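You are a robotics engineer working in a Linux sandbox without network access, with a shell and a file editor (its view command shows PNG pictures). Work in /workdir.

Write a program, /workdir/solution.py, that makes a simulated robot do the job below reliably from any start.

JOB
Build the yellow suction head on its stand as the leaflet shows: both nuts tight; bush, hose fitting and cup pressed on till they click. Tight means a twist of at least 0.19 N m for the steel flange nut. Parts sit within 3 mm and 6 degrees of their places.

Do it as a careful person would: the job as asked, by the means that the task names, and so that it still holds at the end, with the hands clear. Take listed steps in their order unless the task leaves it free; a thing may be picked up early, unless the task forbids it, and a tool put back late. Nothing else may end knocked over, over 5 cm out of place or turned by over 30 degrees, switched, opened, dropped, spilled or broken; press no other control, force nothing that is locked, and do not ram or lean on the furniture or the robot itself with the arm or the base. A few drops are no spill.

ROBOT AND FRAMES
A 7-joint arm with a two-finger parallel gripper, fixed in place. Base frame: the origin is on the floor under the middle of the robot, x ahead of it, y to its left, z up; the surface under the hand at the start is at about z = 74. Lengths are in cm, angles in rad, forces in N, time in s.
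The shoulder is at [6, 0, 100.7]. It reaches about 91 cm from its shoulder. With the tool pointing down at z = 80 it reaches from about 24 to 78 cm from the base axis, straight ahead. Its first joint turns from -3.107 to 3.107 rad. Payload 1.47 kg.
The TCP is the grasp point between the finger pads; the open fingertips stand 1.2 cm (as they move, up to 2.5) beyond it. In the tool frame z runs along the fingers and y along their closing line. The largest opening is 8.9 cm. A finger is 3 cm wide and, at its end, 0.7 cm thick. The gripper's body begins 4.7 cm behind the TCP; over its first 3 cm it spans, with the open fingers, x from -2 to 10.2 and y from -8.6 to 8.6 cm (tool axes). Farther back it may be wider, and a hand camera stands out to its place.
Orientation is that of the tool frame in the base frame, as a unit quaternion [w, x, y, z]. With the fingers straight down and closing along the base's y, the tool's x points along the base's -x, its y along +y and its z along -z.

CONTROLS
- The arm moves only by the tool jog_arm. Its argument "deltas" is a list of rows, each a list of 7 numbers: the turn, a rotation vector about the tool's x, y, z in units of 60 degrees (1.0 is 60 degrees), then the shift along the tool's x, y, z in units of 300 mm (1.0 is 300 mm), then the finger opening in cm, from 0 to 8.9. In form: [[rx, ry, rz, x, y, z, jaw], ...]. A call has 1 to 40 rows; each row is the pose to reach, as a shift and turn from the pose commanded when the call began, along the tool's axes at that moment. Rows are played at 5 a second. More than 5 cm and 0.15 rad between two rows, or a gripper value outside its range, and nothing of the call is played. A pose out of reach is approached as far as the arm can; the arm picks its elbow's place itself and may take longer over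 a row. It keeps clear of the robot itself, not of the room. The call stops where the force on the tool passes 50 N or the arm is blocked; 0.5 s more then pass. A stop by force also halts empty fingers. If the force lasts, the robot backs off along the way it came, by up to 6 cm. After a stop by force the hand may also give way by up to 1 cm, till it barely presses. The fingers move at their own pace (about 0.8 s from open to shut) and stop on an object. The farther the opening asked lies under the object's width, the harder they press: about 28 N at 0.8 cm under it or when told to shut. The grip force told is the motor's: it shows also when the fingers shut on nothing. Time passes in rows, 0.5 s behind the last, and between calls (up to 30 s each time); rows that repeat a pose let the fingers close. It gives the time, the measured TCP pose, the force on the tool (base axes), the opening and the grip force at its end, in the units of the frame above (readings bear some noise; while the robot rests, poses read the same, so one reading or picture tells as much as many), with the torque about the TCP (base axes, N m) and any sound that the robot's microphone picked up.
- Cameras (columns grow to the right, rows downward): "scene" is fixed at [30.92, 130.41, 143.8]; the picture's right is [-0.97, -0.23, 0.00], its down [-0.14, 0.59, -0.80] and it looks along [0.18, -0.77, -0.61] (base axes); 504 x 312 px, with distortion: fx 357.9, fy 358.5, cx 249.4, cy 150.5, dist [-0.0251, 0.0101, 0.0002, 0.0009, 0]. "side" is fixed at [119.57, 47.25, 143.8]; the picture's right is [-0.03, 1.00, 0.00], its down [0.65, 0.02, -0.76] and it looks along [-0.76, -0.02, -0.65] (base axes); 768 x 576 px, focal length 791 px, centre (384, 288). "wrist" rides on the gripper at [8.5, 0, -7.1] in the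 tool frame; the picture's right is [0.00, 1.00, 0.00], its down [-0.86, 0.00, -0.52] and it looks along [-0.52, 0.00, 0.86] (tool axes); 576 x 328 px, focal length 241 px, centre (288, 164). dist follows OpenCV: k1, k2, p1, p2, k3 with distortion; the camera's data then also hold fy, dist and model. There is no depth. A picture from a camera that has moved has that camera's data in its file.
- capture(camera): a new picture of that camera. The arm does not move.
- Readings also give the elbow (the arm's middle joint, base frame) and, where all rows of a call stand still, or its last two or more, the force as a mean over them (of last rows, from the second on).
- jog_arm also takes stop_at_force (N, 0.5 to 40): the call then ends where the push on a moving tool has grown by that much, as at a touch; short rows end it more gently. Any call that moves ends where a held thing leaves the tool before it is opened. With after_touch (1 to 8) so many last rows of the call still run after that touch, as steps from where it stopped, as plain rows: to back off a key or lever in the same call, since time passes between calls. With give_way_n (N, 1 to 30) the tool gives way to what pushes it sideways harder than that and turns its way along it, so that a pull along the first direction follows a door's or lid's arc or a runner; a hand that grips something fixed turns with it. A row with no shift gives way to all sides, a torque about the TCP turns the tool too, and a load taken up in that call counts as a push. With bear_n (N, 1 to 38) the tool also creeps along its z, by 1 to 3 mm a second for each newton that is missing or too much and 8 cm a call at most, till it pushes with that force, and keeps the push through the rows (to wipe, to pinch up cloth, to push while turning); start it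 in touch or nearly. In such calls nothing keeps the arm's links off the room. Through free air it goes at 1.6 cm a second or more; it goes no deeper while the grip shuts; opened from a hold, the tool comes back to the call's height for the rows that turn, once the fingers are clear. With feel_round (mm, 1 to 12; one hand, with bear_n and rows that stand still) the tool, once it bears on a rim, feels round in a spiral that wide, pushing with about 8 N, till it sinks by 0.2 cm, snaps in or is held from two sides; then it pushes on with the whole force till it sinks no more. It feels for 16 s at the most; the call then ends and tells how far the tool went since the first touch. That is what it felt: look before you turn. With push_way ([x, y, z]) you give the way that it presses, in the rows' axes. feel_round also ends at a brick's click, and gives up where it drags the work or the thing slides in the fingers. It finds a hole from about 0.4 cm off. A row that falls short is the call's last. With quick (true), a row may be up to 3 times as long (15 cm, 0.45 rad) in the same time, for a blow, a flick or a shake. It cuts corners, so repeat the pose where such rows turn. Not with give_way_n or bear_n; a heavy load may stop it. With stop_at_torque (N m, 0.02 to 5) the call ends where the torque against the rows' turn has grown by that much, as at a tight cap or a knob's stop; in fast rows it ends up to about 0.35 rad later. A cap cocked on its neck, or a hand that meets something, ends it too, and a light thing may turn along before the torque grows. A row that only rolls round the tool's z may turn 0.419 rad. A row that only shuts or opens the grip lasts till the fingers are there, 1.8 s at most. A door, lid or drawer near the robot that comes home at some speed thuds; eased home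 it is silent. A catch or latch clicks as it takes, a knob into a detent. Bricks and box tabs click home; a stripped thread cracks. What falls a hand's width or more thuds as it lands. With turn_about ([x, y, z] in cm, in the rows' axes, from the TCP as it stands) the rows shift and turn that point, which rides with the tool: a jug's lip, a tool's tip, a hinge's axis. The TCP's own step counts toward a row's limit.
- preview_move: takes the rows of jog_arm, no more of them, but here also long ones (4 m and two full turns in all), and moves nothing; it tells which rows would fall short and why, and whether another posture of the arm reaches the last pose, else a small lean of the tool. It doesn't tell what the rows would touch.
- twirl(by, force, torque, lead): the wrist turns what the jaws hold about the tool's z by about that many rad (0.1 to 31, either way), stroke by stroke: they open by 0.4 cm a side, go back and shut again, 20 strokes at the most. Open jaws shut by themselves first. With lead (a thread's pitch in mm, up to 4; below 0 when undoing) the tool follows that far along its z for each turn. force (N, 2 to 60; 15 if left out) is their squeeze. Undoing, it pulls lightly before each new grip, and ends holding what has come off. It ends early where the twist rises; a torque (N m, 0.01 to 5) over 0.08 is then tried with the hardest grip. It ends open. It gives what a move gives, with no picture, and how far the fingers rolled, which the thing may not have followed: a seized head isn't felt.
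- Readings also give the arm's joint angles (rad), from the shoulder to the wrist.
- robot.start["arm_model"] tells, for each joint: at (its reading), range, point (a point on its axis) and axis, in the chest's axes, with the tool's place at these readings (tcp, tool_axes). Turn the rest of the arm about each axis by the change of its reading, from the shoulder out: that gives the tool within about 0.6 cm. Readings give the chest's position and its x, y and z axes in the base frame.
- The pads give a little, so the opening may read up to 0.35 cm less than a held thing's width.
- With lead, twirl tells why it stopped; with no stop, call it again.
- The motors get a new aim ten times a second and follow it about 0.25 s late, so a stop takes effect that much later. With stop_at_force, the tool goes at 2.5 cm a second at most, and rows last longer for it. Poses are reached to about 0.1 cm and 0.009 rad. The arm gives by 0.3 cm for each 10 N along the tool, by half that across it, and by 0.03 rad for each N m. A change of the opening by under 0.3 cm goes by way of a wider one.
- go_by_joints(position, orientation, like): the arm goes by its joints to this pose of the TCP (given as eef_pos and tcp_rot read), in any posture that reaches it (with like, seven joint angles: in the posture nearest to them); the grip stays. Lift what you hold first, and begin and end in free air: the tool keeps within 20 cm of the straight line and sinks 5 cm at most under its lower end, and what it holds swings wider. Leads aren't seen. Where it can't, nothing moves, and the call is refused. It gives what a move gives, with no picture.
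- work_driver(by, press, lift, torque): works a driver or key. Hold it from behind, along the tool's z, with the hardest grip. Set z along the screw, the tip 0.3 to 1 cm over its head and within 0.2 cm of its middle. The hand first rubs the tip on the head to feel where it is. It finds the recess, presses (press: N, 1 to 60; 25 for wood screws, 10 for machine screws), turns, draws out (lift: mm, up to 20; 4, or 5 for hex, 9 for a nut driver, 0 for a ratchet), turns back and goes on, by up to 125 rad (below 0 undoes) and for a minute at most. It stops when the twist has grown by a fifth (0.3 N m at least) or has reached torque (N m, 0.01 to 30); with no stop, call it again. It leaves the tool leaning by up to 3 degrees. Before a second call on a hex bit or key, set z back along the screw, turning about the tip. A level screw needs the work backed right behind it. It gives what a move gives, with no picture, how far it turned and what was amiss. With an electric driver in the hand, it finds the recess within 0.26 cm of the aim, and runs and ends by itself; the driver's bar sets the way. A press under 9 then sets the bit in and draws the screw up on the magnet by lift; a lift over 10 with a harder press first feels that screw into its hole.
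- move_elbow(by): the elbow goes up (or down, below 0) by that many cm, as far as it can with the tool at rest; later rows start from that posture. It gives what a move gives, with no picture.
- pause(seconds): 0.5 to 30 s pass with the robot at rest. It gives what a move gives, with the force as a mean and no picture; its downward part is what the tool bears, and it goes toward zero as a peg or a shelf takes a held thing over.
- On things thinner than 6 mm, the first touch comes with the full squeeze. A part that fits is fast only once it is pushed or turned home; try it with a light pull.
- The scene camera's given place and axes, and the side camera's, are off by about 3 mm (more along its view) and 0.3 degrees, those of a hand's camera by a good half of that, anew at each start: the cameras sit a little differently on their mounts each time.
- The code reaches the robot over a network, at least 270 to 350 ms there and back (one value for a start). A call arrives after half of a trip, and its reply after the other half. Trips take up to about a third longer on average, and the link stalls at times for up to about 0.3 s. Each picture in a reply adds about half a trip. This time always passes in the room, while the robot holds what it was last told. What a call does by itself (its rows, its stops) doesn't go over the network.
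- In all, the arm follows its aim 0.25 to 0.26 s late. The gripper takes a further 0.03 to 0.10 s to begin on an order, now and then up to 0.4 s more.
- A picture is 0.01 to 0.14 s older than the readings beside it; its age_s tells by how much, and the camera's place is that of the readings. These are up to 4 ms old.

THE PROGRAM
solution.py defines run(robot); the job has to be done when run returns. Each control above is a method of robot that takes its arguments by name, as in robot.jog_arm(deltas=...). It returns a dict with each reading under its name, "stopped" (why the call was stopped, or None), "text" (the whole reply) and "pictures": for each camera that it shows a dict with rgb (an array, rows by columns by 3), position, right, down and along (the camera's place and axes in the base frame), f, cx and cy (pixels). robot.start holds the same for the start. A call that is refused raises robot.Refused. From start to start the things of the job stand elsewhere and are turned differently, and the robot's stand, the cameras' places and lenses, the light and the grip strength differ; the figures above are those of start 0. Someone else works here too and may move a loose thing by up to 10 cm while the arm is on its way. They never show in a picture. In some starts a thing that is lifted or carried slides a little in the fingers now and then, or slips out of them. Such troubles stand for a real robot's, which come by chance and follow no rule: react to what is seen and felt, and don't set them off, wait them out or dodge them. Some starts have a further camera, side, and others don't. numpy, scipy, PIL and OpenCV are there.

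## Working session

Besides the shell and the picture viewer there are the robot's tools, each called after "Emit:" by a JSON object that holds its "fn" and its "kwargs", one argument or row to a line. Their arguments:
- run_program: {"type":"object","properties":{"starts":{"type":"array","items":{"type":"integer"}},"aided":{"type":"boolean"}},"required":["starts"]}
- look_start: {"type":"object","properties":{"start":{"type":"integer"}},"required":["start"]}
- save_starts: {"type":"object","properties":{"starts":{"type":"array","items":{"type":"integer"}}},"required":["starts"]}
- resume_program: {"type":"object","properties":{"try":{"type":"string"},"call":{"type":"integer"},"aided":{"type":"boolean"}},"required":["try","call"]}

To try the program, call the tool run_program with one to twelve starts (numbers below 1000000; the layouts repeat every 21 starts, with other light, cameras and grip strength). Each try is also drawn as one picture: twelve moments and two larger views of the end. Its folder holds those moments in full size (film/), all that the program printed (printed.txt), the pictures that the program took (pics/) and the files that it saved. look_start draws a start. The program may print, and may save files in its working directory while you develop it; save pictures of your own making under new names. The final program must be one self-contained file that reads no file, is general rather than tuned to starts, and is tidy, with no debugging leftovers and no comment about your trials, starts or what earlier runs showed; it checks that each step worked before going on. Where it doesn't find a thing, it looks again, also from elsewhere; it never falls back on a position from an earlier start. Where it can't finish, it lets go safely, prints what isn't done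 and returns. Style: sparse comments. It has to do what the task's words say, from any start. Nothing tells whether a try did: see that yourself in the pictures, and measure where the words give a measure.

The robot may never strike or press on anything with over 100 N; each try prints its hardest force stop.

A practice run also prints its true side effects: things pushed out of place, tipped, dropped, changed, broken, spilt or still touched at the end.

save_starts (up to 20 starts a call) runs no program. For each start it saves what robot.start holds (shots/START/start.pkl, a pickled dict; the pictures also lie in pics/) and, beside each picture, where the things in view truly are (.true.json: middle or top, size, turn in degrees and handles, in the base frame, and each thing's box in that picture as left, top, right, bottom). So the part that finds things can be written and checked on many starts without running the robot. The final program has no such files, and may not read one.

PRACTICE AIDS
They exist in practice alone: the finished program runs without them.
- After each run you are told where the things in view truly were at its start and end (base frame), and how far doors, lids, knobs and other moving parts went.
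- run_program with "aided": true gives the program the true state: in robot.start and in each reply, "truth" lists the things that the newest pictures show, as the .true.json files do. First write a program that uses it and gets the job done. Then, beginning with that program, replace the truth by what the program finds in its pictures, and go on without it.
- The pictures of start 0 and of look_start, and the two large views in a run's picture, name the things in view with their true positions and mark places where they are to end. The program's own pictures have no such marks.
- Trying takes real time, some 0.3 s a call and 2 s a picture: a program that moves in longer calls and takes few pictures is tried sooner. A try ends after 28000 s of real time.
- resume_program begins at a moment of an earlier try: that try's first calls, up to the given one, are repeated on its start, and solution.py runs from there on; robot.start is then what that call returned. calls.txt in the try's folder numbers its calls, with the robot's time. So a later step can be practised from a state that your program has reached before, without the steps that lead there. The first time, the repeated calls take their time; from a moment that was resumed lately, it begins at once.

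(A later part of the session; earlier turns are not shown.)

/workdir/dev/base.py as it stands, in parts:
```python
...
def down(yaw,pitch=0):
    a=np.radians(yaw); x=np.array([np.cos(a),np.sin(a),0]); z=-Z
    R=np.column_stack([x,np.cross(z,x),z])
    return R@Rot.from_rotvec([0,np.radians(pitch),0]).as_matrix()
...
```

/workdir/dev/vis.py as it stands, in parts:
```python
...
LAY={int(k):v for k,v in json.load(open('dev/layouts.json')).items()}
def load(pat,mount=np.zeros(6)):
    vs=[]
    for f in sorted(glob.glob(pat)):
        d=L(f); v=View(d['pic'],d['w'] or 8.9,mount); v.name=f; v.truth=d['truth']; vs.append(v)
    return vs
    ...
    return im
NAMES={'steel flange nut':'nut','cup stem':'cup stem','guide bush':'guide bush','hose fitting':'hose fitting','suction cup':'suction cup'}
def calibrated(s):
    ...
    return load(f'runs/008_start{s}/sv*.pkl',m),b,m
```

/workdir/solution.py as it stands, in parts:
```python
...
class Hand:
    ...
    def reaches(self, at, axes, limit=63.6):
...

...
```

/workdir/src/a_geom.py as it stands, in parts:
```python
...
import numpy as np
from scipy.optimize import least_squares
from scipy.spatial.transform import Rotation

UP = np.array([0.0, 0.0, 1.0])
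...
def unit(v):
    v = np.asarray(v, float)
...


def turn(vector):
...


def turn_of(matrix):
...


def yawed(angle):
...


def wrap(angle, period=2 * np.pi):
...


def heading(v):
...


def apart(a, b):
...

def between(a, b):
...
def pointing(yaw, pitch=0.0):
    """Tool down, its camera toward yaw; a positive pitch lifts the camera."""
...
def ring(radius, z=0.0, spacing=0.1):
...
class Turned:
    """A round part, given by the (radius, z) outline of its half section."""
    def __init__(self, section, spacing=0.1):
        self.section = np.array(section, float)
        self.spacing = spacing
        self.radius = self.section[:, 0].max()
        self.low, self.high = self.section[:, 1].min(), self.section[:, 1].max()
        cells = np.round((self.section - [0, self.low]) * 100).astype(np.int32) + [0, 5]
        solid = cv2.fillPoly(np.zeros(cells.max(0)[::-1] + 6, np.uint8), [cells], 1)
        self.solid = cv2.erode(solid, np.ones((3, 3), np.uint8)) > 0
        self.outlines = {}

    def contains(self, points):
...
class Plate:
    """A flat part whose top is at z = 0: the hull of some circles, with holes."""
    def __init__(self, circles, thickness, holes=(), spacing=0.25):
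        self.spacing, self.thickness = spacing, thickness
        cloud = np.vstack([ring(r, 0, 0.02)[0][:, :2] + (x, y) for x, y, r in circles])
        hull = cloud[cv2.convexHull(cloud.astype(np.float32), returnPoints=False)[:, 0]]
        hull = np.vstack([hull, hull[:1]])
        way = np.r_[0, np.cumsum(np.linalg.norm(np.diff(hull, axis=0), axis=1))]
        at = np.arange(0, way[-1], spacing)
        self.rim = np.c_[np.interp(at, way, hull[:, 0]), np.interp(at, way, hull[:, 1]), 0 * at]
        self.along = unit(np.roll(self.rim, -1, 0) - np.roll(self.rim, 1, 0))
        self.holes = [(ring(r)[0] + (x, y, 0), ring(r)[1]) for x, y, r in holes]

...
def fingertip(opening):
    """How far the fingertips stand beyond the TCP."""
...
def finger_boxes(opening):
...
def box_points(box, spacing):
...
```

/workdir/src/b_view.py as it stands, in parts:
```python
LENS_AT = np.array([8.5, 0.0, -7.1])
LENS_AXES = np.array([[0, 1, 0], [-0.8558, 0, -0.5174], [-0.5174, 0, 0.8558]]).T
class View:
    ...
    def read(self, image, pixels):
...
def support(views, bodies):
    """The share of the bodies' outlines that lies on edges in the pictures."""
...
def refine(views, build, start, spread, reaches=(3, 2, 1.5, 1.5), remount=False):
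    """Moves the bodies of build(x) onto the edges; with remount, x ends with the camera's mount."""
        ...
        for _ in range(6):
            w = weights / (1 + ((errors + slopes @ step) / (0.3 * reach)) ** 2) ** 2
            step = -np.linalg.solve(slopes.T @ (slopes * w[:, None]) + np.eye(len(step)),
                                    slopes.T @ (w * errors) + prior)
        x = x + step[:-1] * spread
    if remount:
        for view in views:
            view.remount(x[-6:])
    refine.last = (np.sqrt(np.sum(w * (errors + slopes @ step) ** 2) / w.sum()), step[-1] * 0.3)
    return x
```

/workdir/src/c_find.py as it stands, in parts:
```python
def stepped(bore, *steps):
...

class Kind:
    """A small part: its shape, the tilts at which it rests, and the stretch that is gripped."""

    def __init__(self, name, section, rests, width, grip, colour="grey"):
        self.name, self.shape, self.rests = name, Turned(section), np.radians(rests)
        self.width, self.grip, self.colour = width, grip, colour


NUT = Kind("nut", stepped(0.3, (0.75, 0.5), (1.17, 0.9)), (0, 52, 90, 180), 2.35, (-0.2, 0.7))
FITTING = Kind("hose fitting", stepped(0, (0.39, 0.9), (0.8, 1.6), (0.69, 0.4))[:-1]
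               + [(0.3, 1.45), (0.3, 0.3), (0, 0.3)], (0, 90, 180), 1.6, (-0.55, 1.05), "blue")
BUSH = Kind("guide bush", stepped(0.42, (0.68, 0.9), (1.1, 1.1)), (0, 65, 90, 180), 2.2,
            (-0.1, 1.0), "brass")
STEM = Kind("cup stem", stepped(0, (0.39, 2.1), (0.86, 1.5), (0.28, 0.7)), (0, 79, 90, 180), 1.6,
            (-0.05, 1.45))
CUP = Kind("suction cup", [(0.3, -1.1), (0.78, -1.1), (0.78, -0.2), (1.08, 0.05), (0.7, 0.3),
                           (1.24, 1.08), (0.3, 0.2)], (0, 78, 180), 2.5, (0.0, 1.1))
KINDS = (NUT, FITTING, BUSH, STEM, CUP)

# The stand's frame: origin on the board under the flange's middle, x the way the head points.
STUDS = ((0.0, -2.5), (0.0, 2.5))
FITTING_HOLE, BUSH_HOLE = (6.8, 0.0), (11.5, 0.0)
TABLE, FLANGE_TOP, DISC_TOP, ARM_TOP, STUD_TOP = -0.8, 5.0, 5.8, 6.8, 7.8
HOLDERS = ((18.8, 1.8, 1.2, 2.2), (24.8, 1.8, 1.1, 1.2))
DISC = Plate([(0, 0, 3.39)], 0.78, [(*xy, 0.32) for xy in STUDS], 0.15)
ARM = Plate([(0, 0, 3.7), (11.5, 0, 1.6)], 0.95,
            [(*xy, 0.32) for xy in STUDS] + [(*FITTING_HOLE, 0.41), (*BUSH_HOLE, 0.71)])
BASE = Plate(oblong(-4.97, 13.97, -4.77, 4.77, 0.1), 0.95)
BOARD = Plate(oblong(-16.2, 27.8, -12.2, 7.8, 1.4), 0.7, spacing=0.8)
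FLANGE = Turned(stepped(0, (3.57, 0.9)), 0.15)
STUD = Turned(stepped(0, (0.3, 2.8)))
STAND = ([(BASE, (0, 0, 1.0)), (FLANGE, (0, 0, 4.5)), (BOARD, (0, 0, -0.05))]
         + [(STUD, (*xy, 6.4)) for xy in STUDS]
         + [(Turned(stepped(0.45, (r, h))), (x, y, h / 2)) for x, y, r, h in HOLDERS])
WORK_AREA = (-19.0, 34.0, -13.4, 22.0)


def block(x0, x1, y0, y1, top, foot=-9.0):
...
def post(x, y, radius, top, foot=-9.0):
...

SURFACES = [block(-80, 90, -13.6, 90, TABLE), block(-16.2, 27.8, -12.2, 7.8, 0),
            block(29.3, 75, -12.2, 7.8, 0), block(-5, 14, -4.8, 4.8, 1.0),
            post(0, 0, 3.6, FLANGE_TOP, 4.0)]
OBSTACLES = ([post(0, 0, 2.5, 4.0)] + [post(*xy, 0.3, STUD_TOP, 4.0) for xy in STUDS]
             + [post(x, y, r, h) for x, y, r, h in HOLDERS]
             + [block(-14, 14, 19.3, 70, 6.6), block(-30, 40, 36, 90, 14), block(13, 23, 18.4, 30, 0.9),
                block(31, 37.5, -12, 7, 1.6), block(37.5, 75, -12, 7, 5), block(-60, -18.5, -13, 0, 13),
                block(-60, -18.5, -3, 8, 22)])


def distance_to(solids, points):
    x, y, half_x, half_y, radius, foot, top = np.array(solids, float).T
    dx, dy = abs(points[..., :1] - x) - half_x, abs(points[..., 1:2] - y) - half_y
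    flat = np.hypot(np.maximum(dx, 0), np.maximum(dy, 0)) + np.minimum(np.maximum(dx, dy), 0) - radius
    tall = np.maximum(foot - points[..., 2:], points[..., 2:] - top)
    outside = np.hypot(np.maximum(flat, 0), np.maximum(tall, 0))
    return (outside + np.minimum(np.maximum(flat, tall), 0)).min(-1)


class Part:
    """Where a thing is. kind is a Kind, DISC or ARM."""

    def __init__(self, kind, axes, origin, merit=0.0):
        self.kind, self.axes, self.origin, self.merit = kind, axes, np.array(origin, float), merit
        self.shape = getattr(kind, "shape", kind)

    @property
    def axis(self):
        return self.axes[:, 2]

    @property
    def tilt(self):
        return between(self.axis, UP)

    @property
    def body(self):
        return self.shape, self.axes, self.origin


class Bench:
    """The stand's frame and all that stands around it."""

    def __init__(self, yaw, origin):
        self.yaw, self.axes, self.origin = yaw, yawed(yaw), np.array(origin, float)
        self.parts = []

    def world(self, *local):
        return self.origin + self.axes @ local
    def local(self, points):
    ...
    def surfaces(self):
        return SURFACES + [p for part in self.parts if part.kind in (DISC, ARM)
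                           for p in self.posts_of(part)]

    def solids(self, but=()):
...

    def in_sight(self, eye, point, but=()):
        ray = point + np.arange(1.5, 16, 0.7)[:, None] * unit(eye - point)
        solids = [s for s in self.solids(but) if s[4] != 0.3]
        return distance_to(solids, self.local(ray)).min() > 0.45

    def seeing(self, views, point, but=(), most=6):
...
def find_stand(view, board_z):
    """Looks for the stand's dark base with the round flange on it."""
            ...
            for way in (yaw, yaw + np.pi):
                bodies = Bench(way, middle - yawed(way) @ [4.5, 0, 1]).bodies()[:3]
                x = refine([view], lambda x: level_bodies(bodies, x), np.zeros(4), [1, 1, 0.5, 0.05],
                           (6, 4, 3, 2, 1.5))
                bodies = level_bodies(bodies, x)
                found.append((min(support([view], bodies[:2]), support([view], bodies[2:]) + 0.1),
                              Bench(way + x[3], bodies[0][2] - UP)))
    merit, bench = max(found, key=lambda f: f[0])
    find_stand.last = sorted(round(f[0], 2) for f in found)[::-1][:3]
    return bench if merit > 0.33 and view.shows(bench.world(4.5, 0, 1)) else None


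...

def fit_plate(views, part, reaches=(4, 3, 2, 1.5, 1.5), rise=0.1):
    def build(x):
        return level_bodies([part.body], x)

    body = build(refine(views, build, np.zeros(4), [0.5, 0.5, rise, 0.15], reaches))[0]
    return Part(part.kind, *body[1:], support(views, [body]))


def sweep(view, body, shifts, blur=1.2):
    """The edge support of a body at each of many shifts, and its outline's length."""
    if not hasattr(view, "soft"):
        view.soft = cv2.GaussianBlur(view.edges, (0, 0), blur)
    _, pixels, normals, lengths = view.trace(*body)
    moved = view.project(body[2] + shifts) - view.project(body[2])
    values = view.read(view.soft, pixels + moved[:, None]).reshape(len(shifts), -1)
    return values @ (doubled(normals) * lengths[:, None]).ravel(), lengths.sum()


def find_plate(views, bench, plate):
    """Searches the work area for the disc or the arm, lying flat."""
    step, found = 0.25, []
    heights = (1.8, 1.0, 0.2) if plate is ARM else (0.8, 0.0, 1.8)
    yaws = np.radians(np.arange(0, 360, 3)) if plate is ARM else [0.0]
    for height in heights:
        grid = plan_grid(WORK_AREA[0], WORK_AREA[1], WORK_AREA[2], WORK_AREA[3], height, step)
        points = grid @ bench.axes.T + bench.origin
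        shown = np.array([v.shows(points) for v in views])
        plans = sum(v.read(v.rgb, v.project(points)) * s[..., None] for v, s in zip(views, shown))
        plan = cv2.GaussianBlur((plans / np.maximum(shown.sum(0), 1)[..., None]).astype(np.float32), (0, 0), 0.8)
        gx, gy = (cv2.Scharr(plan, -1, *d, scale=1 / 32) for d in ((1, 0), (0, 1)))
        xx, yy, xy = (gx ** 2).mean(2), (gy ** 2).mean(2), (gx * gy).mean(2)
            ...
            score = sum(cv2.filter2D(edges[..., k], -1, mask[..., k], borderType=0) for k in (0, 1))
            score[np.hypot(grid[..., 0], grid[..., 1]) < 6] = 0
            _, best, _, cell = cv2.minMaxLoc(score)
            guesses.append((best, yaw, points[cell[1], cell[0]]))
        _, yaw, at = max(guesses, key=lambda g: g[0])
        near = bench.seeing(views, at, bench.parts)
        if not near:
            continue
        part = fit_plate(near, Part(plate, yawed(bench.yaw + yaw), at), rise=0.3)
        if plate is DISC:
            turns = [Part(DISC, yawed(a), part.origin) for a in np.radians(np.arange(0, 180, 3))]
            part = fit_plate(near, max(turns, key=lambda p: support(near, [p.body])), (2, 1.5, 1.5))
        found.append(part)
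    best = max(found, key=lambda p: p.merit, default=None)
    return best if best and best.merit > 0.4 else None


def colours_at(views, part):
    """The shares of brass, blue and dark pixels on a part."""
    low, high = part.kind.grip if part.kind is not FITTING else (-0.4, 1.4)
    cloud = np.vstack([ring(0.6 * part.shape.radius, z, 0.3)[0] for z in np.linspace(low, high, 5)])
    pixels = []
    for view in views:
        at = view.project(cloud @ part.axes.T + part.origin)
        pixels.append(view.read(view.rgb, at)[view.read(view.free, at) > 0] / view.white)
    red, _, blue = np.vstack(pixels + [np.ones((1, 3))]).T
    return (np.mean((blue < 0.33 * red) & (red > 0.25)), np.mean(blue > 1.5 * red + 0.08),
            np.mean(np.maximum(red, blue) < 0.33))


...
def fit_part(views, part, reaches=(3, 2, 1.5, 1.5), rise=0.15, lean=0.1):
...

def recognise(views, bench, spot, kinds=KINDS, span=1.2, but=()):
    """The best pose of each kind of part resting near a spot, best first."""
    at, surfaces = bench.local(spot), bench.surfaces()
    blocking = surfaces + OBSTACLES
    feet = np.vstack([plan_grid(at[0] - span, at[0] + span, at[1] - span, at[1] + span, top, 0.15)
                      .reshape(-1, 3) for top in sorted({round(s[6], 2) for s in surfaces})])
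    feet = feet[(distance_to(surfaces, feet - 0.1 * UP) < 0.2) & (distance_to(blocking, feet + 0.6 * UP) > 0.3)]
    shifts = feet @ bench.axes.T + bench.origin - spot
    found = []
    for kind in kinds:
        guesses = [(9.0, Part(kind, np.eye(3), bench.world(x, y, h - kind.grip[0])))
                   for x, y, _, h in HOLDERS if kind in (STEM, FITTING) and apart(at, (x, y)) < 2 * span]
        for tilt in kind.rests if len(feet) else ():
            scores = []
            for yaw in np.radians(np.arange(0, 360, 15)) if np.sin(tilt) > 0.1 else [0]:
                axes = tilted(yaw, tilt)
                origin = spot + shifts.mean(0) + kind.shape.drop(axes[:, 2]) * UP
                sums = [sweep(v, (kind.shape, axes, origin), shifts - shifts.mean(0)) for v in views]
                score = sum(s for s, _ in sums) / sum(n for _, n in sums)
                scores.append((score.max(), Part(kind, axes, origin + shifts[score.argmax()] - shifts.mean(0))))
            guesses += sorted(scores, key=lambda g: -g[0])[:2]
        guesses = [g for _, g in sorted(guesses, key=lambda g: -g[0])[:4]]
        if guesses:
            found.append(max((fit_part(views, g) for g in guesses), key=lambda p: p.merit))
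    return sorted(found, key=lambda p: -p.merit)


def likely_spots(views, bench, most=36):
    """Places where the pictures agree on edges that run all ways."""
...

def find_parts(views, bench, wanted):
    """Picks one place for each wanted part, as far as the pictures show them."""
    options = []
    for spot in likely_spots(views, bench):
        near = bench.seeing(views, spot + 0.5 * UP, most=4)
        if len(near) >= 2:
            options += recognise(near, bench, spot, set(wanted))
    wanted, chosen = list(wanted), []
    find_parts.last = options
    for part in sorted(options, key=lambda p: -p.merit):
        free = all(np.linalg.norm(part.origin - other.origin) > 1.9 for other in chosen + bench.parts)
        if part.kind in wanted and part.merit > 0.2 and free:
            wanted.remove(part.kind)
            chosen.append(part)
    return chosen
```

View /workdir/v/a.png

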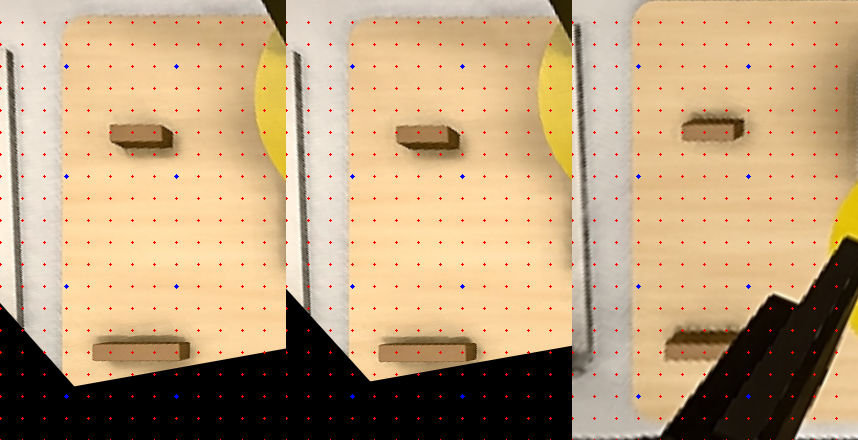

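```bash
cd /workdir; cp -r src src_old; python3 - <<'E'
s=open('src/a_geom.py').read()
s=s.replace("from scipy.optimize import least_squares\n","")
open('src/a_geom.py','w').write(s)
s=open('src/b_view.py').read()
s=s.replace("    refine.last = (np.sqrt(np.sum(w * (errors + slopes @ step) ** 2) / w.sum()), step[-1] * 0.3)\n","")
open('src/b_view.py','w').write(s)

s=open('src/c_find.py').read()
a=s.index('class Kind:'); b=s.index('BASE = Plate(')
s=s[:a]+'''class Kind:
    """A part: its shape, the tilts at which it rests, and the stretch of its axis that is gripped.

    same: the turns about its axis that leave it the same. across: those at which it can be gripped.
    """

    def __init__(self, name, shape, width, grip, rests=(0,), colour="grey", same=range(0, 360, 15),
                 across=(0,)):
        self.name, self.shape, self.width, self.grip, self.colour = name, shape, width, grip, colour
        self.rests, self.same, self.across = np.radians(rests), np.radians(same), np.radians(across)
        self.flat = isinstance(shape, Plate)


# The stand's frame: origin on the board under the flange's middle, x the way the head points.
STUDS = ((0.0, -2.5), (0.0, 2.5))
FITTING_HOLE, BUSH_HOLE = (6.8, 0.0), (11.5, 0.0)
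TABLE, BASE_TOP, FLANGE_TOP, DISC_TOP, ARM_TOP, STUD_TOP = -0.8, 1.0, 5.0, 5.8, 6.8, 7.8
HOLDERS = ((18.8, 1.8, 1.2, 2.2), (24.8, 1.8, 1.1, 1.2))

DISC = Kind("flange disc", Plate([(0, 0, 3.39)], 0.78, [(*xy, 0.32) for xy in STUDS], 0.15),
            6.8, (-0.8, 0), same=(0, 180), across=range(0, 360, 15))
ARM = Kind("suction arm", Plate([(0, 0, 3.7), (*BUSH_HOLE, 1.6)], 0.95, [(*xy, 0.32) for xy in STUDS]
                                + [(*FITTING_HOLE, 0.41), (*BUSH_HOLE, 0.71)]),
           7.4, (-1.0, 0), same=(0,), across=(0, -8, 8, 172, 180, 188))
NUT = Kind("flange nut", Turned(stepped(0.3, (0.75, 0.5), (1.17, 0.9))),
           2.35, (-0.2, 0.7), (0, 52, 90, 180))
FITTING = Kind("hose fitting", Turned(stepped(0, (0.39, 0.9), (0.8, 1.6), (0.69, 0.4))[:-1]
                                      + [(0.3, 1.45), (0.3, 0.3), (0, 0.3)]),
               1.6, (-0.55, 1.05), (0, 90, 180), "blue")
BUSH = Kind("guide bush", Turned(stepped(0.42, (0.68, 0.9), (1.1, 1.1))),
            2.25, (-0.1, 1.0), (0, 65, 90, 180), "brass")
STEM = Kind("cup stem", Turned(stepped(0, (0.39, 2.1), (0.86, 1.5), (0.28, 0.7))),
            1.75, (-0.05, 1.45), (0, 79, 90))
CUP = Kind("suction cup", Turned([(0.3, -1.1), (0.78, -1.1), (0.78, -0.2), (1.08, 0.05), (0.7, 0.3),
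                                  (1.24, 1.08), (0.3, 0.2)]), 2.5, (0.4, 1.4), (0, 78, 180))

'''+s[b:]
a=s.index('SURFACES = ['); b=s.index('class Bench:')
s=s[:a]+'''SURFACES = [block(-80, 90, -13.6, 90, TABLE), block(-16.2, 27.8, -12.2, 7.8, 0),
            block(29.3, 75, -12.2, 7.8, 0), block(-5, 14, -4.8, 4.8, BASE_TOP),
            post(0, 0, 3.6, FLANGE_TOP, 4.0)]
RAILS = [block(-13.4, -11, 1.6, 2.4, 0.8), block(-14.2, -10.2, -8.4, -7.6, 0.8)]
LEAFLET = [block(-60, -18, -11.5 + 0.575 * (top - 0.6), 11, top) for top in np.arange(0, 23, 2.0)]
NEIGHBOURS = [block(-14, 14, 19.3, 70, 6.6), block(-30, 40, 36, 90, 14), block(13, 23, 18.4, 30, 0.9),
              block(31, 37.5, -12, 7, 1.6), block(37.5, 75, -12, 7, 5)]
OBSTACLES = ([post(0, 0, 2.5, 4.0)] + [post(*xy, 0.3, STUD_TOP, 4.0) for xy in STUDS]
             + [post(*holder) for holder in HOLDERS] + RAILS + LEAFLET + NEIGHBOURS)


def distances(solids, points):
    """From each point to each solid; below zero inside."""
    x, y, half_x, half_y, radius, foot, top = np.array(solids, np.float32).T
    points = np.asarray(points, np.float32)
    dx, dy = abs(points[..., :1] - x) - half_x, abs(points[..., 1:2] - y) - half_y
    flat = np.sqrt(np.maximum(dx, 0) ** 2 + np.maximum(dy, 0) ** 2)
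    flat += np.minimum(np.maximum(dx, dy), 0) - radius
    tall = np.maximum(foot - points[..., 2:], points[..., 2:] - top)
    outside = np.sqrt(np.maximum(flat, 0) ** 2 + np.maximum(tall, 0) ** 2)
    return outside + np.minimum(np.maximum(flat, tall), 0)


def distance_to(solids, points):
    return distances(solids, points).min(-1)


class Part:
    """Where a thing is, and how well the pictures bear that out."""

    def __init__(self, kind, axes, origin, merit=0.0):
        self.kind, self.axes, self.origin, self.merit = kind, axes, np.array(origin, float), merit
        self.shape, self.axis = kind.shape, axes[:, 2]
        self.tilt = between(self.axis, UP)
        self.body = self.shape, self.axes, self.origin


'''+s[b:]
s=s.replace("if part.kind in (DISC, ARM)\n                           for p in","if part.kind.flat for p in")
s=s.replace("    find_stand.last = sorted(round(f[0], 2) for f in found)[::-1][:3]\n","")
s=s.replace('''def find_plate(views, bench, plate):
    """Searches the work area for the disc or the arm, lying flat."""
    step, found = 0.25, []
    heights = (1.8, 1.0, 0.2) if plate is ARM else (0.8, 0.0, 1.8)
    yaws = np.radians(np.arange(0, 360, 3)) if plate is ARM else [0.0]''','''def find_plate(views, bench, kind):
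    """Searches the work area for the disc or the arm, lying flat."""
    step, found, plate = 0.25, [], kind.shape
    heights = (1.8, 1.0, 0.2) if kind is ARM else (0.8, 0.0, 1.8)
    yaws = np.radians(np.arange(0, 360, 3)) if kind is ARM else [0.0]''')
s=s.replace("Part(plate, yawed(bench.yaw + yaw), at), rise=0.3)\n        if plate is DISC:","Part(kind, yawed(bench.yaw + yaw), at), rise=0.3)\n        if kind is DISC:")
a=s.index('def fit_plate('); b=s.index('def sweep(')
s=s[:a]+'''def fit_plate(views, part, reaches=(4, 3, 2, 1.5, 1.5), rise=0.1, lean=0.004):
    def build(x):
        return [(part.shape, part.axes @ turn(x[3:]), part.origin + x[:3])]

    body = build(refine(views, build, np.zeros(6), [0.5, 0.5, rise, lean, lean, 0.15], reaches))[0]
    return Part(part.kind, *body[1:], support(views, [body]))


'''+s[b:]
s=s.replace("low, high = part.kind.grip if part.kind is not FITTING else (-0.4, 1.4)","low, high = min(part.kind.grip[0], 0), part.shape.high if part.kind is FITTING else part.kind.grip[1]\n    high = min(high, part.shape.high)")
s=s.replace("def recognise(views, bench, spot, kinds=KINDS, span=1.2, but=()):","def recognise(views, bench, spot, kinds, span=1.2):")
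a=s.index('def find_parts(')
s=s[:a]+'''def possible_parts(views, bench, kinds):
    """All that might be a small part, the likeliest first."""
    options = []
    for spot in likely_spots(views, bench):
        near = bench.seeing(views, spot + 0.5 * UP, most=4)
        if len(near) >= 2:
            options += recognise(near, bench, spot, kinds)
    return sorted((p for p in options if p.merit > 0.17), key=lambda p: -p.merit)


def choose_parts(options, wanted, known):
    """One place for each wanted kind, as far as the options go."""
    wanted, chosen = list(wanted), []
    for part in options:
        if part.kind in wanted and all(np.linalg.norm(part.origin - other.origin) > 1.9
                                       for other in chosen + known):
            wanted.remove(part.kind)
            chosen.append(part)
    return chosen


'''
open('src/c_find.py','w').write(s)
E
cat > src/d_hand.py <<'E'
OPEN = 8.9
BODY_BOXES = [((-2.1, 2.8), (-5, 5), (-8, -4.5)), ((-3.7, 3.7), (-5, 5), (-15, -8)),
              ((-5.7, -3.2), (-3.5, 3.5), (-11.6, -7.8)), ((7.4, 10.9), (-1.4, 1.4), (-9.7, -6.3)),
              ((3.5, 7.5), (-0.6, 0.6), (-12.5, -9)), ((-4.5, 4.5), (-4.5, 4.5), (-28, -15))]


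def skin(box, spacing):
    points = box_points(box, spacing)
    return points[np.isclose(points[..., None], box).any((1, 2))]


BODY_POINTS = np.vstack([skin(box, 2.5) for box in BODY_BOXES])


def finger_points(opening):
    return np.vstack([skin(box, 0.8 if k % 5 < 2 else 1.6) for k, box in enumerate(finger_boxes(opening))])


class Hand:
    """Moves the tool and keeps the newest readings."""

    def __init__(self, robot):
        self.robot = robot
        model, chest = robot.start["arm_model"], np.array(robot.start["chest position"])
        frame = np.array(robot.start["chest axes"]).T
        self.zero, self.limits = np.array(model["at"]), np.array(model["range"])
        self.pivots = np.array(model["point"]) @ frame.T + chest
        self.hinges = unit(np.array(model["axis"]) @ frame.T)
        self.home = frame @ model["tcp"] + chest, frame @ np.array(model["tool_axes"]).T
        self.shoulder = self.pivots[1]
        self.offset = np.zeros(3)  # From the arm's readings to the places that the camera gives.
        self.clicks = 0
        self.note(robot.start)
        self.jaw = min(OPEN, self.width)

    def note(self, reply):
        self.stopped, self.width = reply["stopped"] or "", reply["width"]
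        self.at, self.joints = reply["eef_pos"] + self.offset, np.array(reply["joint angles"])
        self.axes = Rotation.from_quat(np.roll(reply["tcp_rot"], -1)).as_matrix()
        self.force = np.array(reply.get("mean force", reply["force"]), float)
        self.listen(reply)

    def listen(self, reply):
        heard = str(reply.get("heard", ""))
        self.clicks += heard.count("snap") + heard.count("click") - heard.count("pop")

    def bearing(self, at):
        return heading(at - self.shoulder)

    def split(self, at, axes):
        """The tool's lean as a rotation vector, and its twist from straight outward."""
        lean = unit(np.cross(-UP, axes[:, 2])) * between(-UP, axes[:, 2])
        return lean, wrap(heading(turn(-lean) @ axes[:, 0]) - self.bearing(at))

    def chain(self, angles):
        axes, shift, hinges, pivots = np.eye(3), np.zeros(3), [], []
        for spin, hinge, pivot in zip(turn(self.hinges * (angles - self.zero)[:, None]),
                                      self.hinges, self.pivots):
            hinges.append(axes @ hinge)
            pivots.append(axes @ pivot + shift)
            axes, shift = axes @ spin, shift + axes @ (pivot - spin @ pivot)
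        return axes @ self.home[0] + shift, axes @ self.home[1], np.array(hinges), np.array(pivots)

    def posture(self, at, axes):
        """Joint angles for a pose with the elbow up, or None."""
        angles = np.array([self.bearing(at), 0.4, 0, 1.8, 0, 0.8, -self.split(at, axes)[1]])
        for k in range(50):
            now, now_axes, hinges, pivots = self.chain(angles)
            error = np.r_[at - now, 30 * turn_of(axes @ now_axes.T)]
            if k > 10 and np.linalg.norm(error) < 0.05:
                return angles
            slopes = np.vstack([np.cross(hinges, now - pivots).T, 30 * hinges.T])
            inverse = slopes.T @ np.linalg.inv(slopes @ slopes.T + 4 * np.eye(6))
            ease = -angles * [0, 0, 0.3, 0, 0.1, 0, 0] * (k < 30)
            step = inverse @ (error - slopes @ ease) + ease
            angles = np.clip(angles + step / max(1, abs(step).max() / 0.3),
                             self.limits[:, 0] + 0.1, self.limits[:, 1] - 0.1)
        return None

    def wrist(self, at, axes):
        """Roughly where the wrist is, from the shoulder."""
        out = at - 24.7 * axes[:, 2] - self.shoulder
        return out - 7.6 * unit(out - (out @ axes[:, 2]) * axes[:, 2])

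    def within(self, at, axes, near=24.0, far=63.4):
        """The nearest place at this height that the arm reaches."""
        for _ in range(30):
            wrist = self.wrist(at, axes)
            stretch = np.linalg.norm(wrist)
            if near - 0.05 < stretch < far + 0.05:
                break
            at = at + unit(wrist * [1, 1, 0]) * (np.clip(stretch, near, far) - stretch)
        return at

    def play(self, poses, jaw=None, **options):
        self.jaw = self.jaw if jaw is None else float(np.clip(jaw, 0, OPEN))
        for first in range(0, len(poses), 40):
            origin, frame = (self.at, self.axes) if first == 0 else poses[first - 1]
            rows = [[*(turn_of(frame.T @ axes) / (np.pi / 3)).tolist(),
                     *(frame.T @ (at - origin) / 30).tolist(), self.jaw]
                    for at, axes in poses[first:first + 40]]
            self.note(self.robot.jog_arm(deltas=rows, **options))
            if self.stopped:
                break

    def line(self, start, end, step, swing=0.11):
        """Poses from start to end; the wrist takes the way round that its joint allows."""
        (lean0, twist0), (lean1, twist1) = self.split(*start), self.split(*end)
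        sweep_angle = wrap(self.bearing(end[0]) - self.bearing(start[0])) + twist1 - twist0
        if between(start[1][:, 0], end[1][:, 0]) < 0.2:
            sweep_angle = wrap(sweep_angle)
        count = int(max(np.linalg.norm(end[0] - start[0]) / step,
                        (abs(sweep_angle) + np.linalg.norm(lean1 - lean0)) / swing)) + 1
        yaw = twist0 + self.bearing(start[0])
        return [(start[0] + s * (end[0] - start[0]),
                 turn(lean0 + s * (lean1 - lean0)) @ pointing(yaw + s * sweep_angle))
                for s in np.arange(1, count + 1) / count]

    def move(self, at, axes=None, step=1.0, jaw=None, **options):
        end = np.array(at, float), self.axes if axes is None else axes
        self.play(self.line((self.at, self.axes), end, step), jaw, **options)

    def settle(self, at, axes, within=0.04, tries=4, **options):
        for _ in range(tries):
            if np.linalg.norm(at - self.at) < within and np.linalg.norm(turn_of(self.axes.T @ axes)) < 0.007:
                break
            self.move(self.at + 0.8 * (at - self.at), axes, **options)
            if self.stopped:
                break

    def grip(self, jaw, rows=3):
        self.play([(self.at, self.axes)] * rows, jaw)

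    def bear(self, force, rows=5, **options):
        """Pushes straight down."""
        self.play([(self.at, self.axes)] * rows, bear_n=force, push_way=(-UP @ self.axes).tolist(),
                  **options)


E
cat > src/e_plan.py <<'E'
class Hold:
    """How a part sits in the fingers: its axes and origin in the tool frame."""

    def __init__(self, kind, axes, origin, cost=0.0):
        self.kind, self.axes, self.origin, self.cost = kind, axes, np.array(origin, float), cost

    def pose(self, axes, origin):
        """The tool's pose that puts the part there."""
        tool = axes @ self.axes.T
        return origin - tool @ self.origin, tool

    def part(self, at, axes):
        return Part(self.kind, axes @ self.axes, at + axes @ self.origin)

    def points(self):
        shape = self.kind.shape
        own = (shape.rim[::4] - shape.thickness * UP if self.kind.flat
               else np.vstack([ring(r, z, 1.0)[0] for r, z in shape.section]))
        return own @ self.axes.T + self.origin


def holds_at(kind, across, pitch):
    """The ways to hold a part with the tool at this angle to it, the firmest first."""
    axes, tip, holds = pointing(across, pitch).T, fingertip(kind.width), []
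    stretch = np.linspace(*kind.grip, 21)
    for x in (0, -0.3, 0.3, -0.6, 0.6, -0.9, 0.9) if abs(pitch) > 0.1 else (0, -0.6, 0.6):
        for depth in (0.25, 0.35, 0.5, 0.65, 0.8, 1.0):
            origin = [x, 0, tip - depth] - stretch[10] * axes[:, 2]
            touch = origin + stretch[:, None] * axes[:, 2]
            covered = np.mean((abs(touch[:, 0]) < 1.4) & (touch[:, 2] < tip - 0.05)) * np.ptp(stretch)
            if covered > 0.5:
                cost = 2 * max(0, 1.1 - covered) + 2 * max(0, 0.65 - depth) + 0.4 * abs(x) + 0.05 * depth
                holds.append(Hold(kind, axes, origin, cost))
    return sorted(holds, key=lambda hold: hold.cost)


class Planner:
    """Finds poses and ways that the arm reaches and that keep clear of everything."""

    def __init__(self, hand, bench, but=()):
        self.hand, self.bench = hand, bench
        self.solids = np.array(bench.solids(but))
        self.solids[:, 5] = -9
        self.postures = {}

    def gaps(self, points, at, axes, within=3.0):
        """For each solid nearby, the least distance of the tool's points from it."""
        cloud = self.bench.local(points @ axes.T + at)
        low, high = cloud.min(0) - within, cloud.max(0) + within
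        half = self.solids[:, 2:4] + self.solids[:, 4:5]
        near = ((self.solids[:, :2] + half > low[:2]) & (self.solids[:, :2] - half < high[:2])).all(1)
        near &= self.solids[:, 6] > low[2]
        if not near.any():
            return np.array([within])
        return distances(self.solids[near], cloud[cloud[:, 2] <= max(
            self.solids[near, 6].max() + within, cloud[:, 2].min())]).min(0)

    def effort(self, at, axes):
        """What a pose asks of the arm and the hand's body; infinite where they can't take it."""
        lean, twist = self.hand.split(at, axes)
        stretch = np.linalg.norm(self.hand.wrist(at + 1.5 * UP, axes))
        if not 24 < stretch < 63.4 or abs(twist) > 2.7 or np.linalg.norm(lean) > 1.6:
            return np.inf
        gap = self.gaps(BODY_POINTS, at, axes).min()
        if gap < 0.7:
            return np.inf
        return (0.5 * lean @ lean + 0.05 * twist ** 2 + 0.4 * max(0, 2 - gap) ** 2
                + 0.05 * max(0, stretch - 61) ** 2 + 0.02 * max(0, 30 - stretch) ** 2)

    def strain(self, at, axes):
        """The same for the arm's joints and links, which takes longer to tell."""
        key = (*np.round(at / 3), *np.round(axes.ravel(), 2))
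        if key not in self.postures:
            angles, self.postures[key] = self.hand.posture(at, axes), np.inf
            if angles is not None and abs(angles[6]) < 2.85:
                pivots = self.hand.chain(angles)[3]
                links = np.linspace(pivots[3], pivots[5], 8)
                if distance_to(self.solids, self.bench.local(links)).min() > 8.5:
                    self.postures[key] = 0.3 * angles[4] ** 2 + 1.5 * max(0, 0.3 - angles[5])
        return self.postures[key]

    def squeeze(self, fingers, at, axes):
        """How near the fingers come to things."""
        gaps = self.gaps(fingers, at, axes, 0.7)
        return np.inf if gaps.min() < 0.1 else 2.5 * np.sum(np.maximum(0.6 - gaps, 0) ** 2)

    def options(self, hold, places):
        rated = [(self.effort(*hold.pose(*place)), place) for place in places]
        return sorted((option for option in rated if option[0] < np.inf), key=lambda option: option[0])

    def best(self, hold, options, hands, bound):
        """The best of the places: its cost, the place and the fingers' opening."""
        best = bound, None, None
        for effort, place in options:
            if effort >= best[0]:
                break
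            pose = hold.pose(*place)
            for extra, opening, fingers in hands:
                cost = effort + extra + self.squeeze(fingers, *pose)
                if cost < best[0] and cost + self.strain(*pose) < best[0]:
                    best = cost + self.strain(*pose), place, opening
        return best

    def transfer(self, part, places, bound=14.0):
        """The best way to take a part and set it at one of the places, or None."""
        kind, plan = part.kind, None
        shut = finger_points(kind.width)
        hands = [(extra, kind.width + gap, np.vstack([finger_points(kind.width + gap),
                                                      shut[shut[:, 2] > 1]]))
                 for extra, gap in ((0, 1.2 if kind.flat else 1.6), (0.5, 0.8))]
        starts = [(part.axes @ yawed(spin), part.origin) for spin in kind.same]
        pitches = np.radians(np.arange(-30, 31, 6) if kind.flat else np.arange(-90, 91, 7.5))
        for pitch in sorted(pitches, key=abs):
            for across in kind.across:
                holds = holds_at(kind, across, pitch)
                base = 0.8 * abs(pitch)
                if not holds or base + holds[0].cost >= bound:
                    continue
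                takes = self.options(holds[0], starts)
                sets = self.options(holds[0], places) if takes else []
                for hold in holds if sets else ():
                    spent = base + hold.cost
                    take = self.best(hold, takes, hands, bound - spent - sets[0][0])
                    if take[1] is not None:
                        put = self.best(hold, sets, hands, bound - spent - take[0])
                        if put[1] is not None:
                            bound, plan = spent + take[0] + put[0], Plan(hold, *take[1:], *put[1:])
        return plan

    def view_pose(self, point, yaw, slant, ranges, opening):
        """A clear pose from which the camera sees a point, about so far off the vertical."""
        fingers = finger_points(opening)
        for distance in ranges:
            axes = pointing(yaw, np.radians(31 - slant))
            at = point - axes @ (LENS_AT + distance * LENS_AXES[:, 2])
            reached = self.hand.within(at, axes, 25, 62.5)
            if (apart(at, reached) < 0.3 * distance and self.effort(reached, axes) < np.inf
                    and self.gaps(fingers, reached, axes).min() > 1.5
                    and self.bench.in_sight(reached + axes @ LENS_AT, point, self.bench.near(point))
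                    and self.strain(reached, axes) < 2):
                return reached, axes
        return None

    def route(self, at, axes, load=None):
        """Up, over and down, as low as keeps clear."""
        hand = self.hand
        points = np.vstack([BODY_POINTS, finger_points(hand.width)[::2]]
                           + ([load.points()] if load else []))
        for height in max(at[2], hand.at[2]) + np.arange(0, 31, 2.0):
            ends = [(hand.within(np.r_[p[:2], height], r), r) for p, r in ((hand.at, hand.axes), (at, axes))]
            over = [(hand.within(p, r), r) for p, r in hand.line(*ends, 2.2)]
            if all(self.gaps(points, *pose).min() > 1.4 for pose in ends[:1] + over):
                break
        poses = [(hand.at, hand.axes)]
        for pose in ends[:1] + over + [(at, axes)]:
            poses += hand.line(poses[-1], pose, 3.0 if pose[0][2] >= poses[-1][0][2] - 0.1 else 2.0, 0.13)
        return poses[1:]


class Plan:
    """A hold, where the part is taken and set down, and the fingers' opening at each."""

    def __init__(self, hold, start, open_at_start, end, open_at_end):
        self.hold, self.start, self.end = hold, start, end
        self.open_at_start, self.open_at_end = open_at_start, open_at_end


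E
python3 - <<'E'
s=open('/workdir/src/c_find.py').read()
s=s.replace('''    def in_sight(self''','''    def near(self, point, within=2.0):
        return [part for part in self.parts if np.linalg.norm(part.origin - point) < within]

    def in_sight(self''')
open('/workdir/src/c_find.py','w').write(s)
s=open('/workdir/dev/vis.py').read()
s=s.replace("[a-c]_","[a-e]_").replace("'steel flange nut':'nut'","'steel flange nut':'flange nut'")
open('/workdir/dev/vis.py','w').write(s)
E
cat > dev/ev3.py <<'E'
exec(open('dev/vis.py').read())
class Rb: pass
KS=[NUT,NUT,FITTING,BUSH,STEM,CUP]
for s in map(int,sys.argv[1:]):
    t0=time.time(); vs,b,m=calibrated(s)
    op=possible_parts(vs,b,[NUT,FITTING,BUSH,STEM,CUP]); ps=choose_parts(op,KS,b.parts)
    pickle.dump([(p.kind.name,p.axes,p.origin,p.merit) for p in op],open(f'dev/op{s}.pkl','wb'))
    T=[t for t in LAY[s] if t['name'] in NAMES]; out=[]
    for t in T:
        c=np.array(t['centre']); near=[p for p in op if np.linalg.norm(p.origin-c)<1.5]
        good=[p for p in near if p.kind.name==NAMES[t['name']]]; g=max(good,key=lambda p:p.merit,default=None)
        rival=max([p.merit for p in near if p not in good],default=0)
        if g is None: out.append(f"{t['name'][-4:]} MISSING"); continue
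        out.append(f"{'' if g in ps else '!!'}{t['name'][-4:]} {g.merit:.2f}/{rival:.2f} t{np.degrees(g.tilt)-t['tilt']:.0f}")
    fp=sorted([(round(p.merit,2),p.kind.name[-4:],b.local(p.origin).round().tolist()) for p in op if all(np.linalg.norm(p.origin-t['centre'])>1.9 for t in T)])[::-1][:2]
    print(s,round(time.time()-t0),'|'.join(out),'FP',[(float(a),b_,c[:2]) for a,b_,c in fp],flush=True)
E
export OMP_NUM_THREADS=1; (python3 dev/ev3.py 0 1 5 6 8 9 > /tmp/e1 2>&1 &  python3 dev/ev3.py 12 14 16 18 19 20 > /tmp/e2 2>&1; wait); cat /tmp/e1 /tmp/e2
```

```text
0 52 stem 0.43/0.00 t0| nut 0.57/0.39 t6|!! nut 0.40/0.20 t-1|bush 0.71/0.20 t2|ting 0.72/0.00 t0|!! cup 0.40/0.42 t175 FP [(0.38, ' nut', [-12.0, 18.0]), (0.34, ' nut', [-16.0, -9.0])]
1 57 stem 0.47/0.00 t1| nut 0.59/0.30 t3| nut 0.53/0.29 t5|bush 0.70/0.27 t2|ting 0.74/0.00 t0| cup 0.49/0.41 t2 FP [(0.29, 'ting', [31.0, -5.0]), (0.27, ' nut', [31.0, -4.0])]
5 43 stem 0.46/0.27 t0|!! nut 0.52/0.23 t1| nut 0.56/0.32 t2|bush 0.66/0.19 t2|ting 0.64/0.00 t0|!! cup 0.50/0.52 t2 FP [(0.32, ' nut', [3.0, -12.0]), (0.3, ' nut', [-18.0, -12.0])]
6 52 stem 0.42/0.00 t2| nut 0.40/0.23 t0| nut 0.52/0.29 t5|bush 0.69/0.20 t2|ting 0.69/0.00 t1| cup 0.57/0.49 t1 FP [(0.27, ' nut', [4.0, -11.0]), (0.25, 'ting', [31.0, -5.0])]
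8 44 stem 0.41/0.00 t2| nut 0.52/0.25 t-0| nut 0.52/0.28 t3|bush 0.67/0.23 t1|ting 0.70/0.00 t0| cup 0.47/0.38 t1 FP [(0.37, ' nut', [3.0, -11.0]), (0.33, ' nut', [5.0, -11.0])]
9 57 stem 0.45/0.20 t1| nut 0.42/0.24 t-1| nut 0.60/0.36 t3|bush 0.75/0.27 t2|ting 0.66/0.00 t0| cup 0.61/0.43 t1 FP [(0.25, ' nut', [31.0, -4.0]), (0.25, ' cup', [10.0, -4.0])]
12 49 stem 0.41/0.25 t2| nut 0.56/0.38 t1| nut 0.55/0.34 t4|bush 0.59/0.21 t2|ting 0.50/0.39 t0| cup 0.52/0.46 t4|stem 0.41/0.25 t2| nut 0.56/0.38 t1 FP [(0.34, ' nut', [6.0, -11.0]), (0.29, ' nut', [8.0, -11.0])]
14 60 stem 0.35/0.00 t1| nut 0.60/0.31 t2| nut 0.48/0.20 t-1|bush 0.65/0.20 t2|ting 0.73/0.00 t0| cup 0.57/0.39 t2 FP [(0.31, 'ting', [31.0, -5.0]), (0.27, ' nut', [31.0, -3.0])]
16 45 stem 0.44/0.00 t0| nut 0.58/0.41 t2| nut 0.39/0.20 t-2|bush 0.67/0.21 t1|ting 0.69/0.00 t1| cup 0.54/0.47 t2 FP [(0.38, ' nut', [28.0, -6.0]), (0.34, ' nut', [6.0, -11.0])]
18 54 stem 0.39/0.18 t1| nut 0.64/0.36 t2| nut 0.35/0.20 t-0|bush 0.63/0.24 t-1|ting 0.61/0.22 t0| cup 0.46/0.37 t2 FP [(0.29, ' nut', [31.0, -4.0]), (0.26, 'ting', [31.0, -5.0])]
19 46 stem 0.41/0.00 t2| nut 0.29/0.22 t1| nut 0.58/0.39 t7|bush 0.68/0.19 t1|ting 0.67/0.00 t1| cup 0.43/0.39 t2 FP [(0.27, ' nut', [-18.0, -12.0]), (0.25, ' nut', [31.0, -4.0])]
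20 54 stem 0.48/0.19 t0| nut 0.58/0.30 t5| nut 0.59/0.25 t2|bush 0.64/0.23 t-1|ting 0.72/0.00 t0| cup 0.49/0.37 t2 FP [(0.37, ' nut', [-10.0, 19.0]), (0.32, 'ting', [-11.0, 19.0])]
```

```bash
cd /workdir; python3 - <<'E'
s=open('src/c_find.py').read()
s=s.replace('''            found.append(max((fit_part(views, g) for g in guesses), key=lambda p: p.merit))
''','''            fitted = [fit_part(views, g) for g in guesses]
            for part in fitted:
                part.merit *= bench.plausible(part)
            found.append(max(fitted, key=lambda p: p.merit))
''')
s=s.replace('''    def near(self, point''','''    def plausible(self, part):
        """Near 1 for a part that rests on something, less for one that floats or is sunk in."""
        at = self.local(part.origin)
        if part.kind in (STEM, FITTING) and any(apart(at, holder) < 0.5 for holder in HOLDERS):
            return 1.0
        gap = distance_to(self.surfaces() + RAILS, self.local(part.shape.skin @ part.axes.T + part.origin))
        return (1 if part.tilt < 0.25 else 0.93) / (1 + (max(abs(gap.min()) - 0.15, 0) / 0.4) ** 2)

    def near(self, point''')
open('src/c_find.py','w').write(s)
s=open('src/a_geom.py').read()
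s=s.replace('''        self.outlines = {}
''','''        self.skin = np.vstack([ring(r, z, 1.0)[0] for r, z in self.section])
        self.outlines = {}
''')
s=s.replace('''        self.holes = [''','''        self.skin = self.rim[::4] - thickness * UP
        self.holes = [''')
open('src/a_geom.py','w').write(s)
s=open('src/e_plan.py').read()
a=s.index("        shape = self.kind.shape\n        own"); b=s.index("def holds_at")
s=s[:a]+"        return self.kind.shape.skin @ self.axes.T + self.origin\n\n\n"+s[b:]
open('src/e_plan.py','w').write(s)
E
export OMP_NUM_THREADS=1; (python3 dev/ev3.py 0 1 5 6 8 9 > /tmp/e1 2>&1 &  python3 dev/ev3.py 12 14 16 18 19 20 > /tmp/e2 2>&1; wait); cat /tmp/e1 /tmp/e2
```

```text
0 52 stem 0.43/0.00 t0| nut 0.57/0.39 t6|!! nut 0.38/0.18 t-1|bush 0.71/0.20 t2|ting 0.72/0.00 t0|!! cup 0.40/0.41 t2 FP [(0.35, ' nut', [-12.0, 18.0]), (0.32, ' nut', [-16.0, -9.0])]
1 51 stem 0.47/0.00 t1| nut 0.59/0.30 t3| nut 0.53/0.29 t5|bush 0.70/0.20 t2|ting 0.74/0.00 t0| cup 0.49/0.41 t2 FP [(0.27, 'ting', [31.0, -5.0]), (0.25, ' nut', [31.0, -4.0])]
5 53 stem 0.46/0.25 t0| nut 0.52/0.22 t1| nut 0.56/0.32 t2|bush 0.66/0.18 t2|ting 0.64/0.00 t0| cup 0.50/0.48 t2 FP [(0.3, ' nut', [3.0, -12.0]), (0.28, ' nut', [-18.0, -12.0])]
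6 47 stem 0.42/0.00 t2| nut 0.37/0.22 t0| nut 0.52/0.29 t5|bush 0.69/0.20 t2|ting 0.69/0.00 t1| cup 0.57/0.46 t1 FP [(0.25, ' nut', [4.0, -11.0]), (0.24, 'ting', [31.0, -5.0])]
8 37 stem 0.41/0.00 t2| nut 0.48/0.24 t-0| nut 0.52/0.28 t3|bush 0.67/0.20 t1|ting 0.70/0.00 t0| cup 0.47/0.38 t1 FP [(0.34, ' nut', [3.0, -11.0]), (0.3, ' nut', [5.0, -11.0])]
9 53 stem 0.45/0.19 t1| nut 0.39/0.22 t-1| nut 0.60/0.36 t3|bush 0.75/0.20 t2|ting 0.66/0.00 t0| cup 0.61/0.43 t1 FP [(0.23, ' nut', [31.0, -4.0]), (0.23, ' cup', [10.0, -4.0])]
12 50 stem 0.41/0.24 t2| nut 0.56/0.38 t1| nut 0.55/0.34 t4|bush 0.59/0.00 t2|ting 0.47/0.36 t0| cup 0.52/0.38 t4|stem 0.41/0.24 t2| nut 0.56/0.38 t1 FP [(0.31, ' nut', [6.0, -11.0]), (0.27, ' nut', [8.0, -11.0])]
14 51 stem 0.35/0.00 t1| nut 0.60/0.31 t2| nut 0.45/0.18 t-1|bush 0.65/0.20 t2|ting 0.73/0.00 t0| cup 0.57/0.39 t2 FP [(0.29, 'ting', [31.0, -5.0]), (0.25, ' nut', [31.0, -3.0])]
16 55 stem 0.44/0.00 t0| nut 0.58/0.41 t2| nut 0.36/0.18 t-2|bush 0.67/0.21 t1|ting 0.69/0.00 t1| cup 0.54/0.47 t2 FP [(0.35, ' nut', [28.0, -6.0]), (0.32, ' nut', [6.0, -11.0])]
18 49 stem 0.39/0.00 t1| nut 0.64/0.36 t2| nut 0.33/0.19 t-0|bush 0.58/0.20 t-1|ting 0.61/0.21 t0| cup 0.46/0.33 t2 FP [(0.27, ' nut', [31.0, -4.0]), (0.24, 'ting', [31.0, -5.0])]
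19 41 stem 0.41/0.00 t2| nut 0.27/0.20 t1| nut 0.57/0.39 t7|bush 0.68/0.19 t1|ting 0.67/0.00 t1| cup 0.43/0.39 t2 FP [(0.25, ' nut', [-18.0, -12.0]), (0.23, ' nut', [31.0, -4.0])]
20 46 stem 0.48/0.17 t0| nut 0.58/0.28 t5| nut 0.59/0.22 t2|bush 0.59/0.20 t-1|ting 0.72/0.00 t0| cup 0.49/0.35 t2 FP [(0.35, ' nut', [-10.0, 19.0]), (0.3, 'ting', [-11.0, 19.0])]
```

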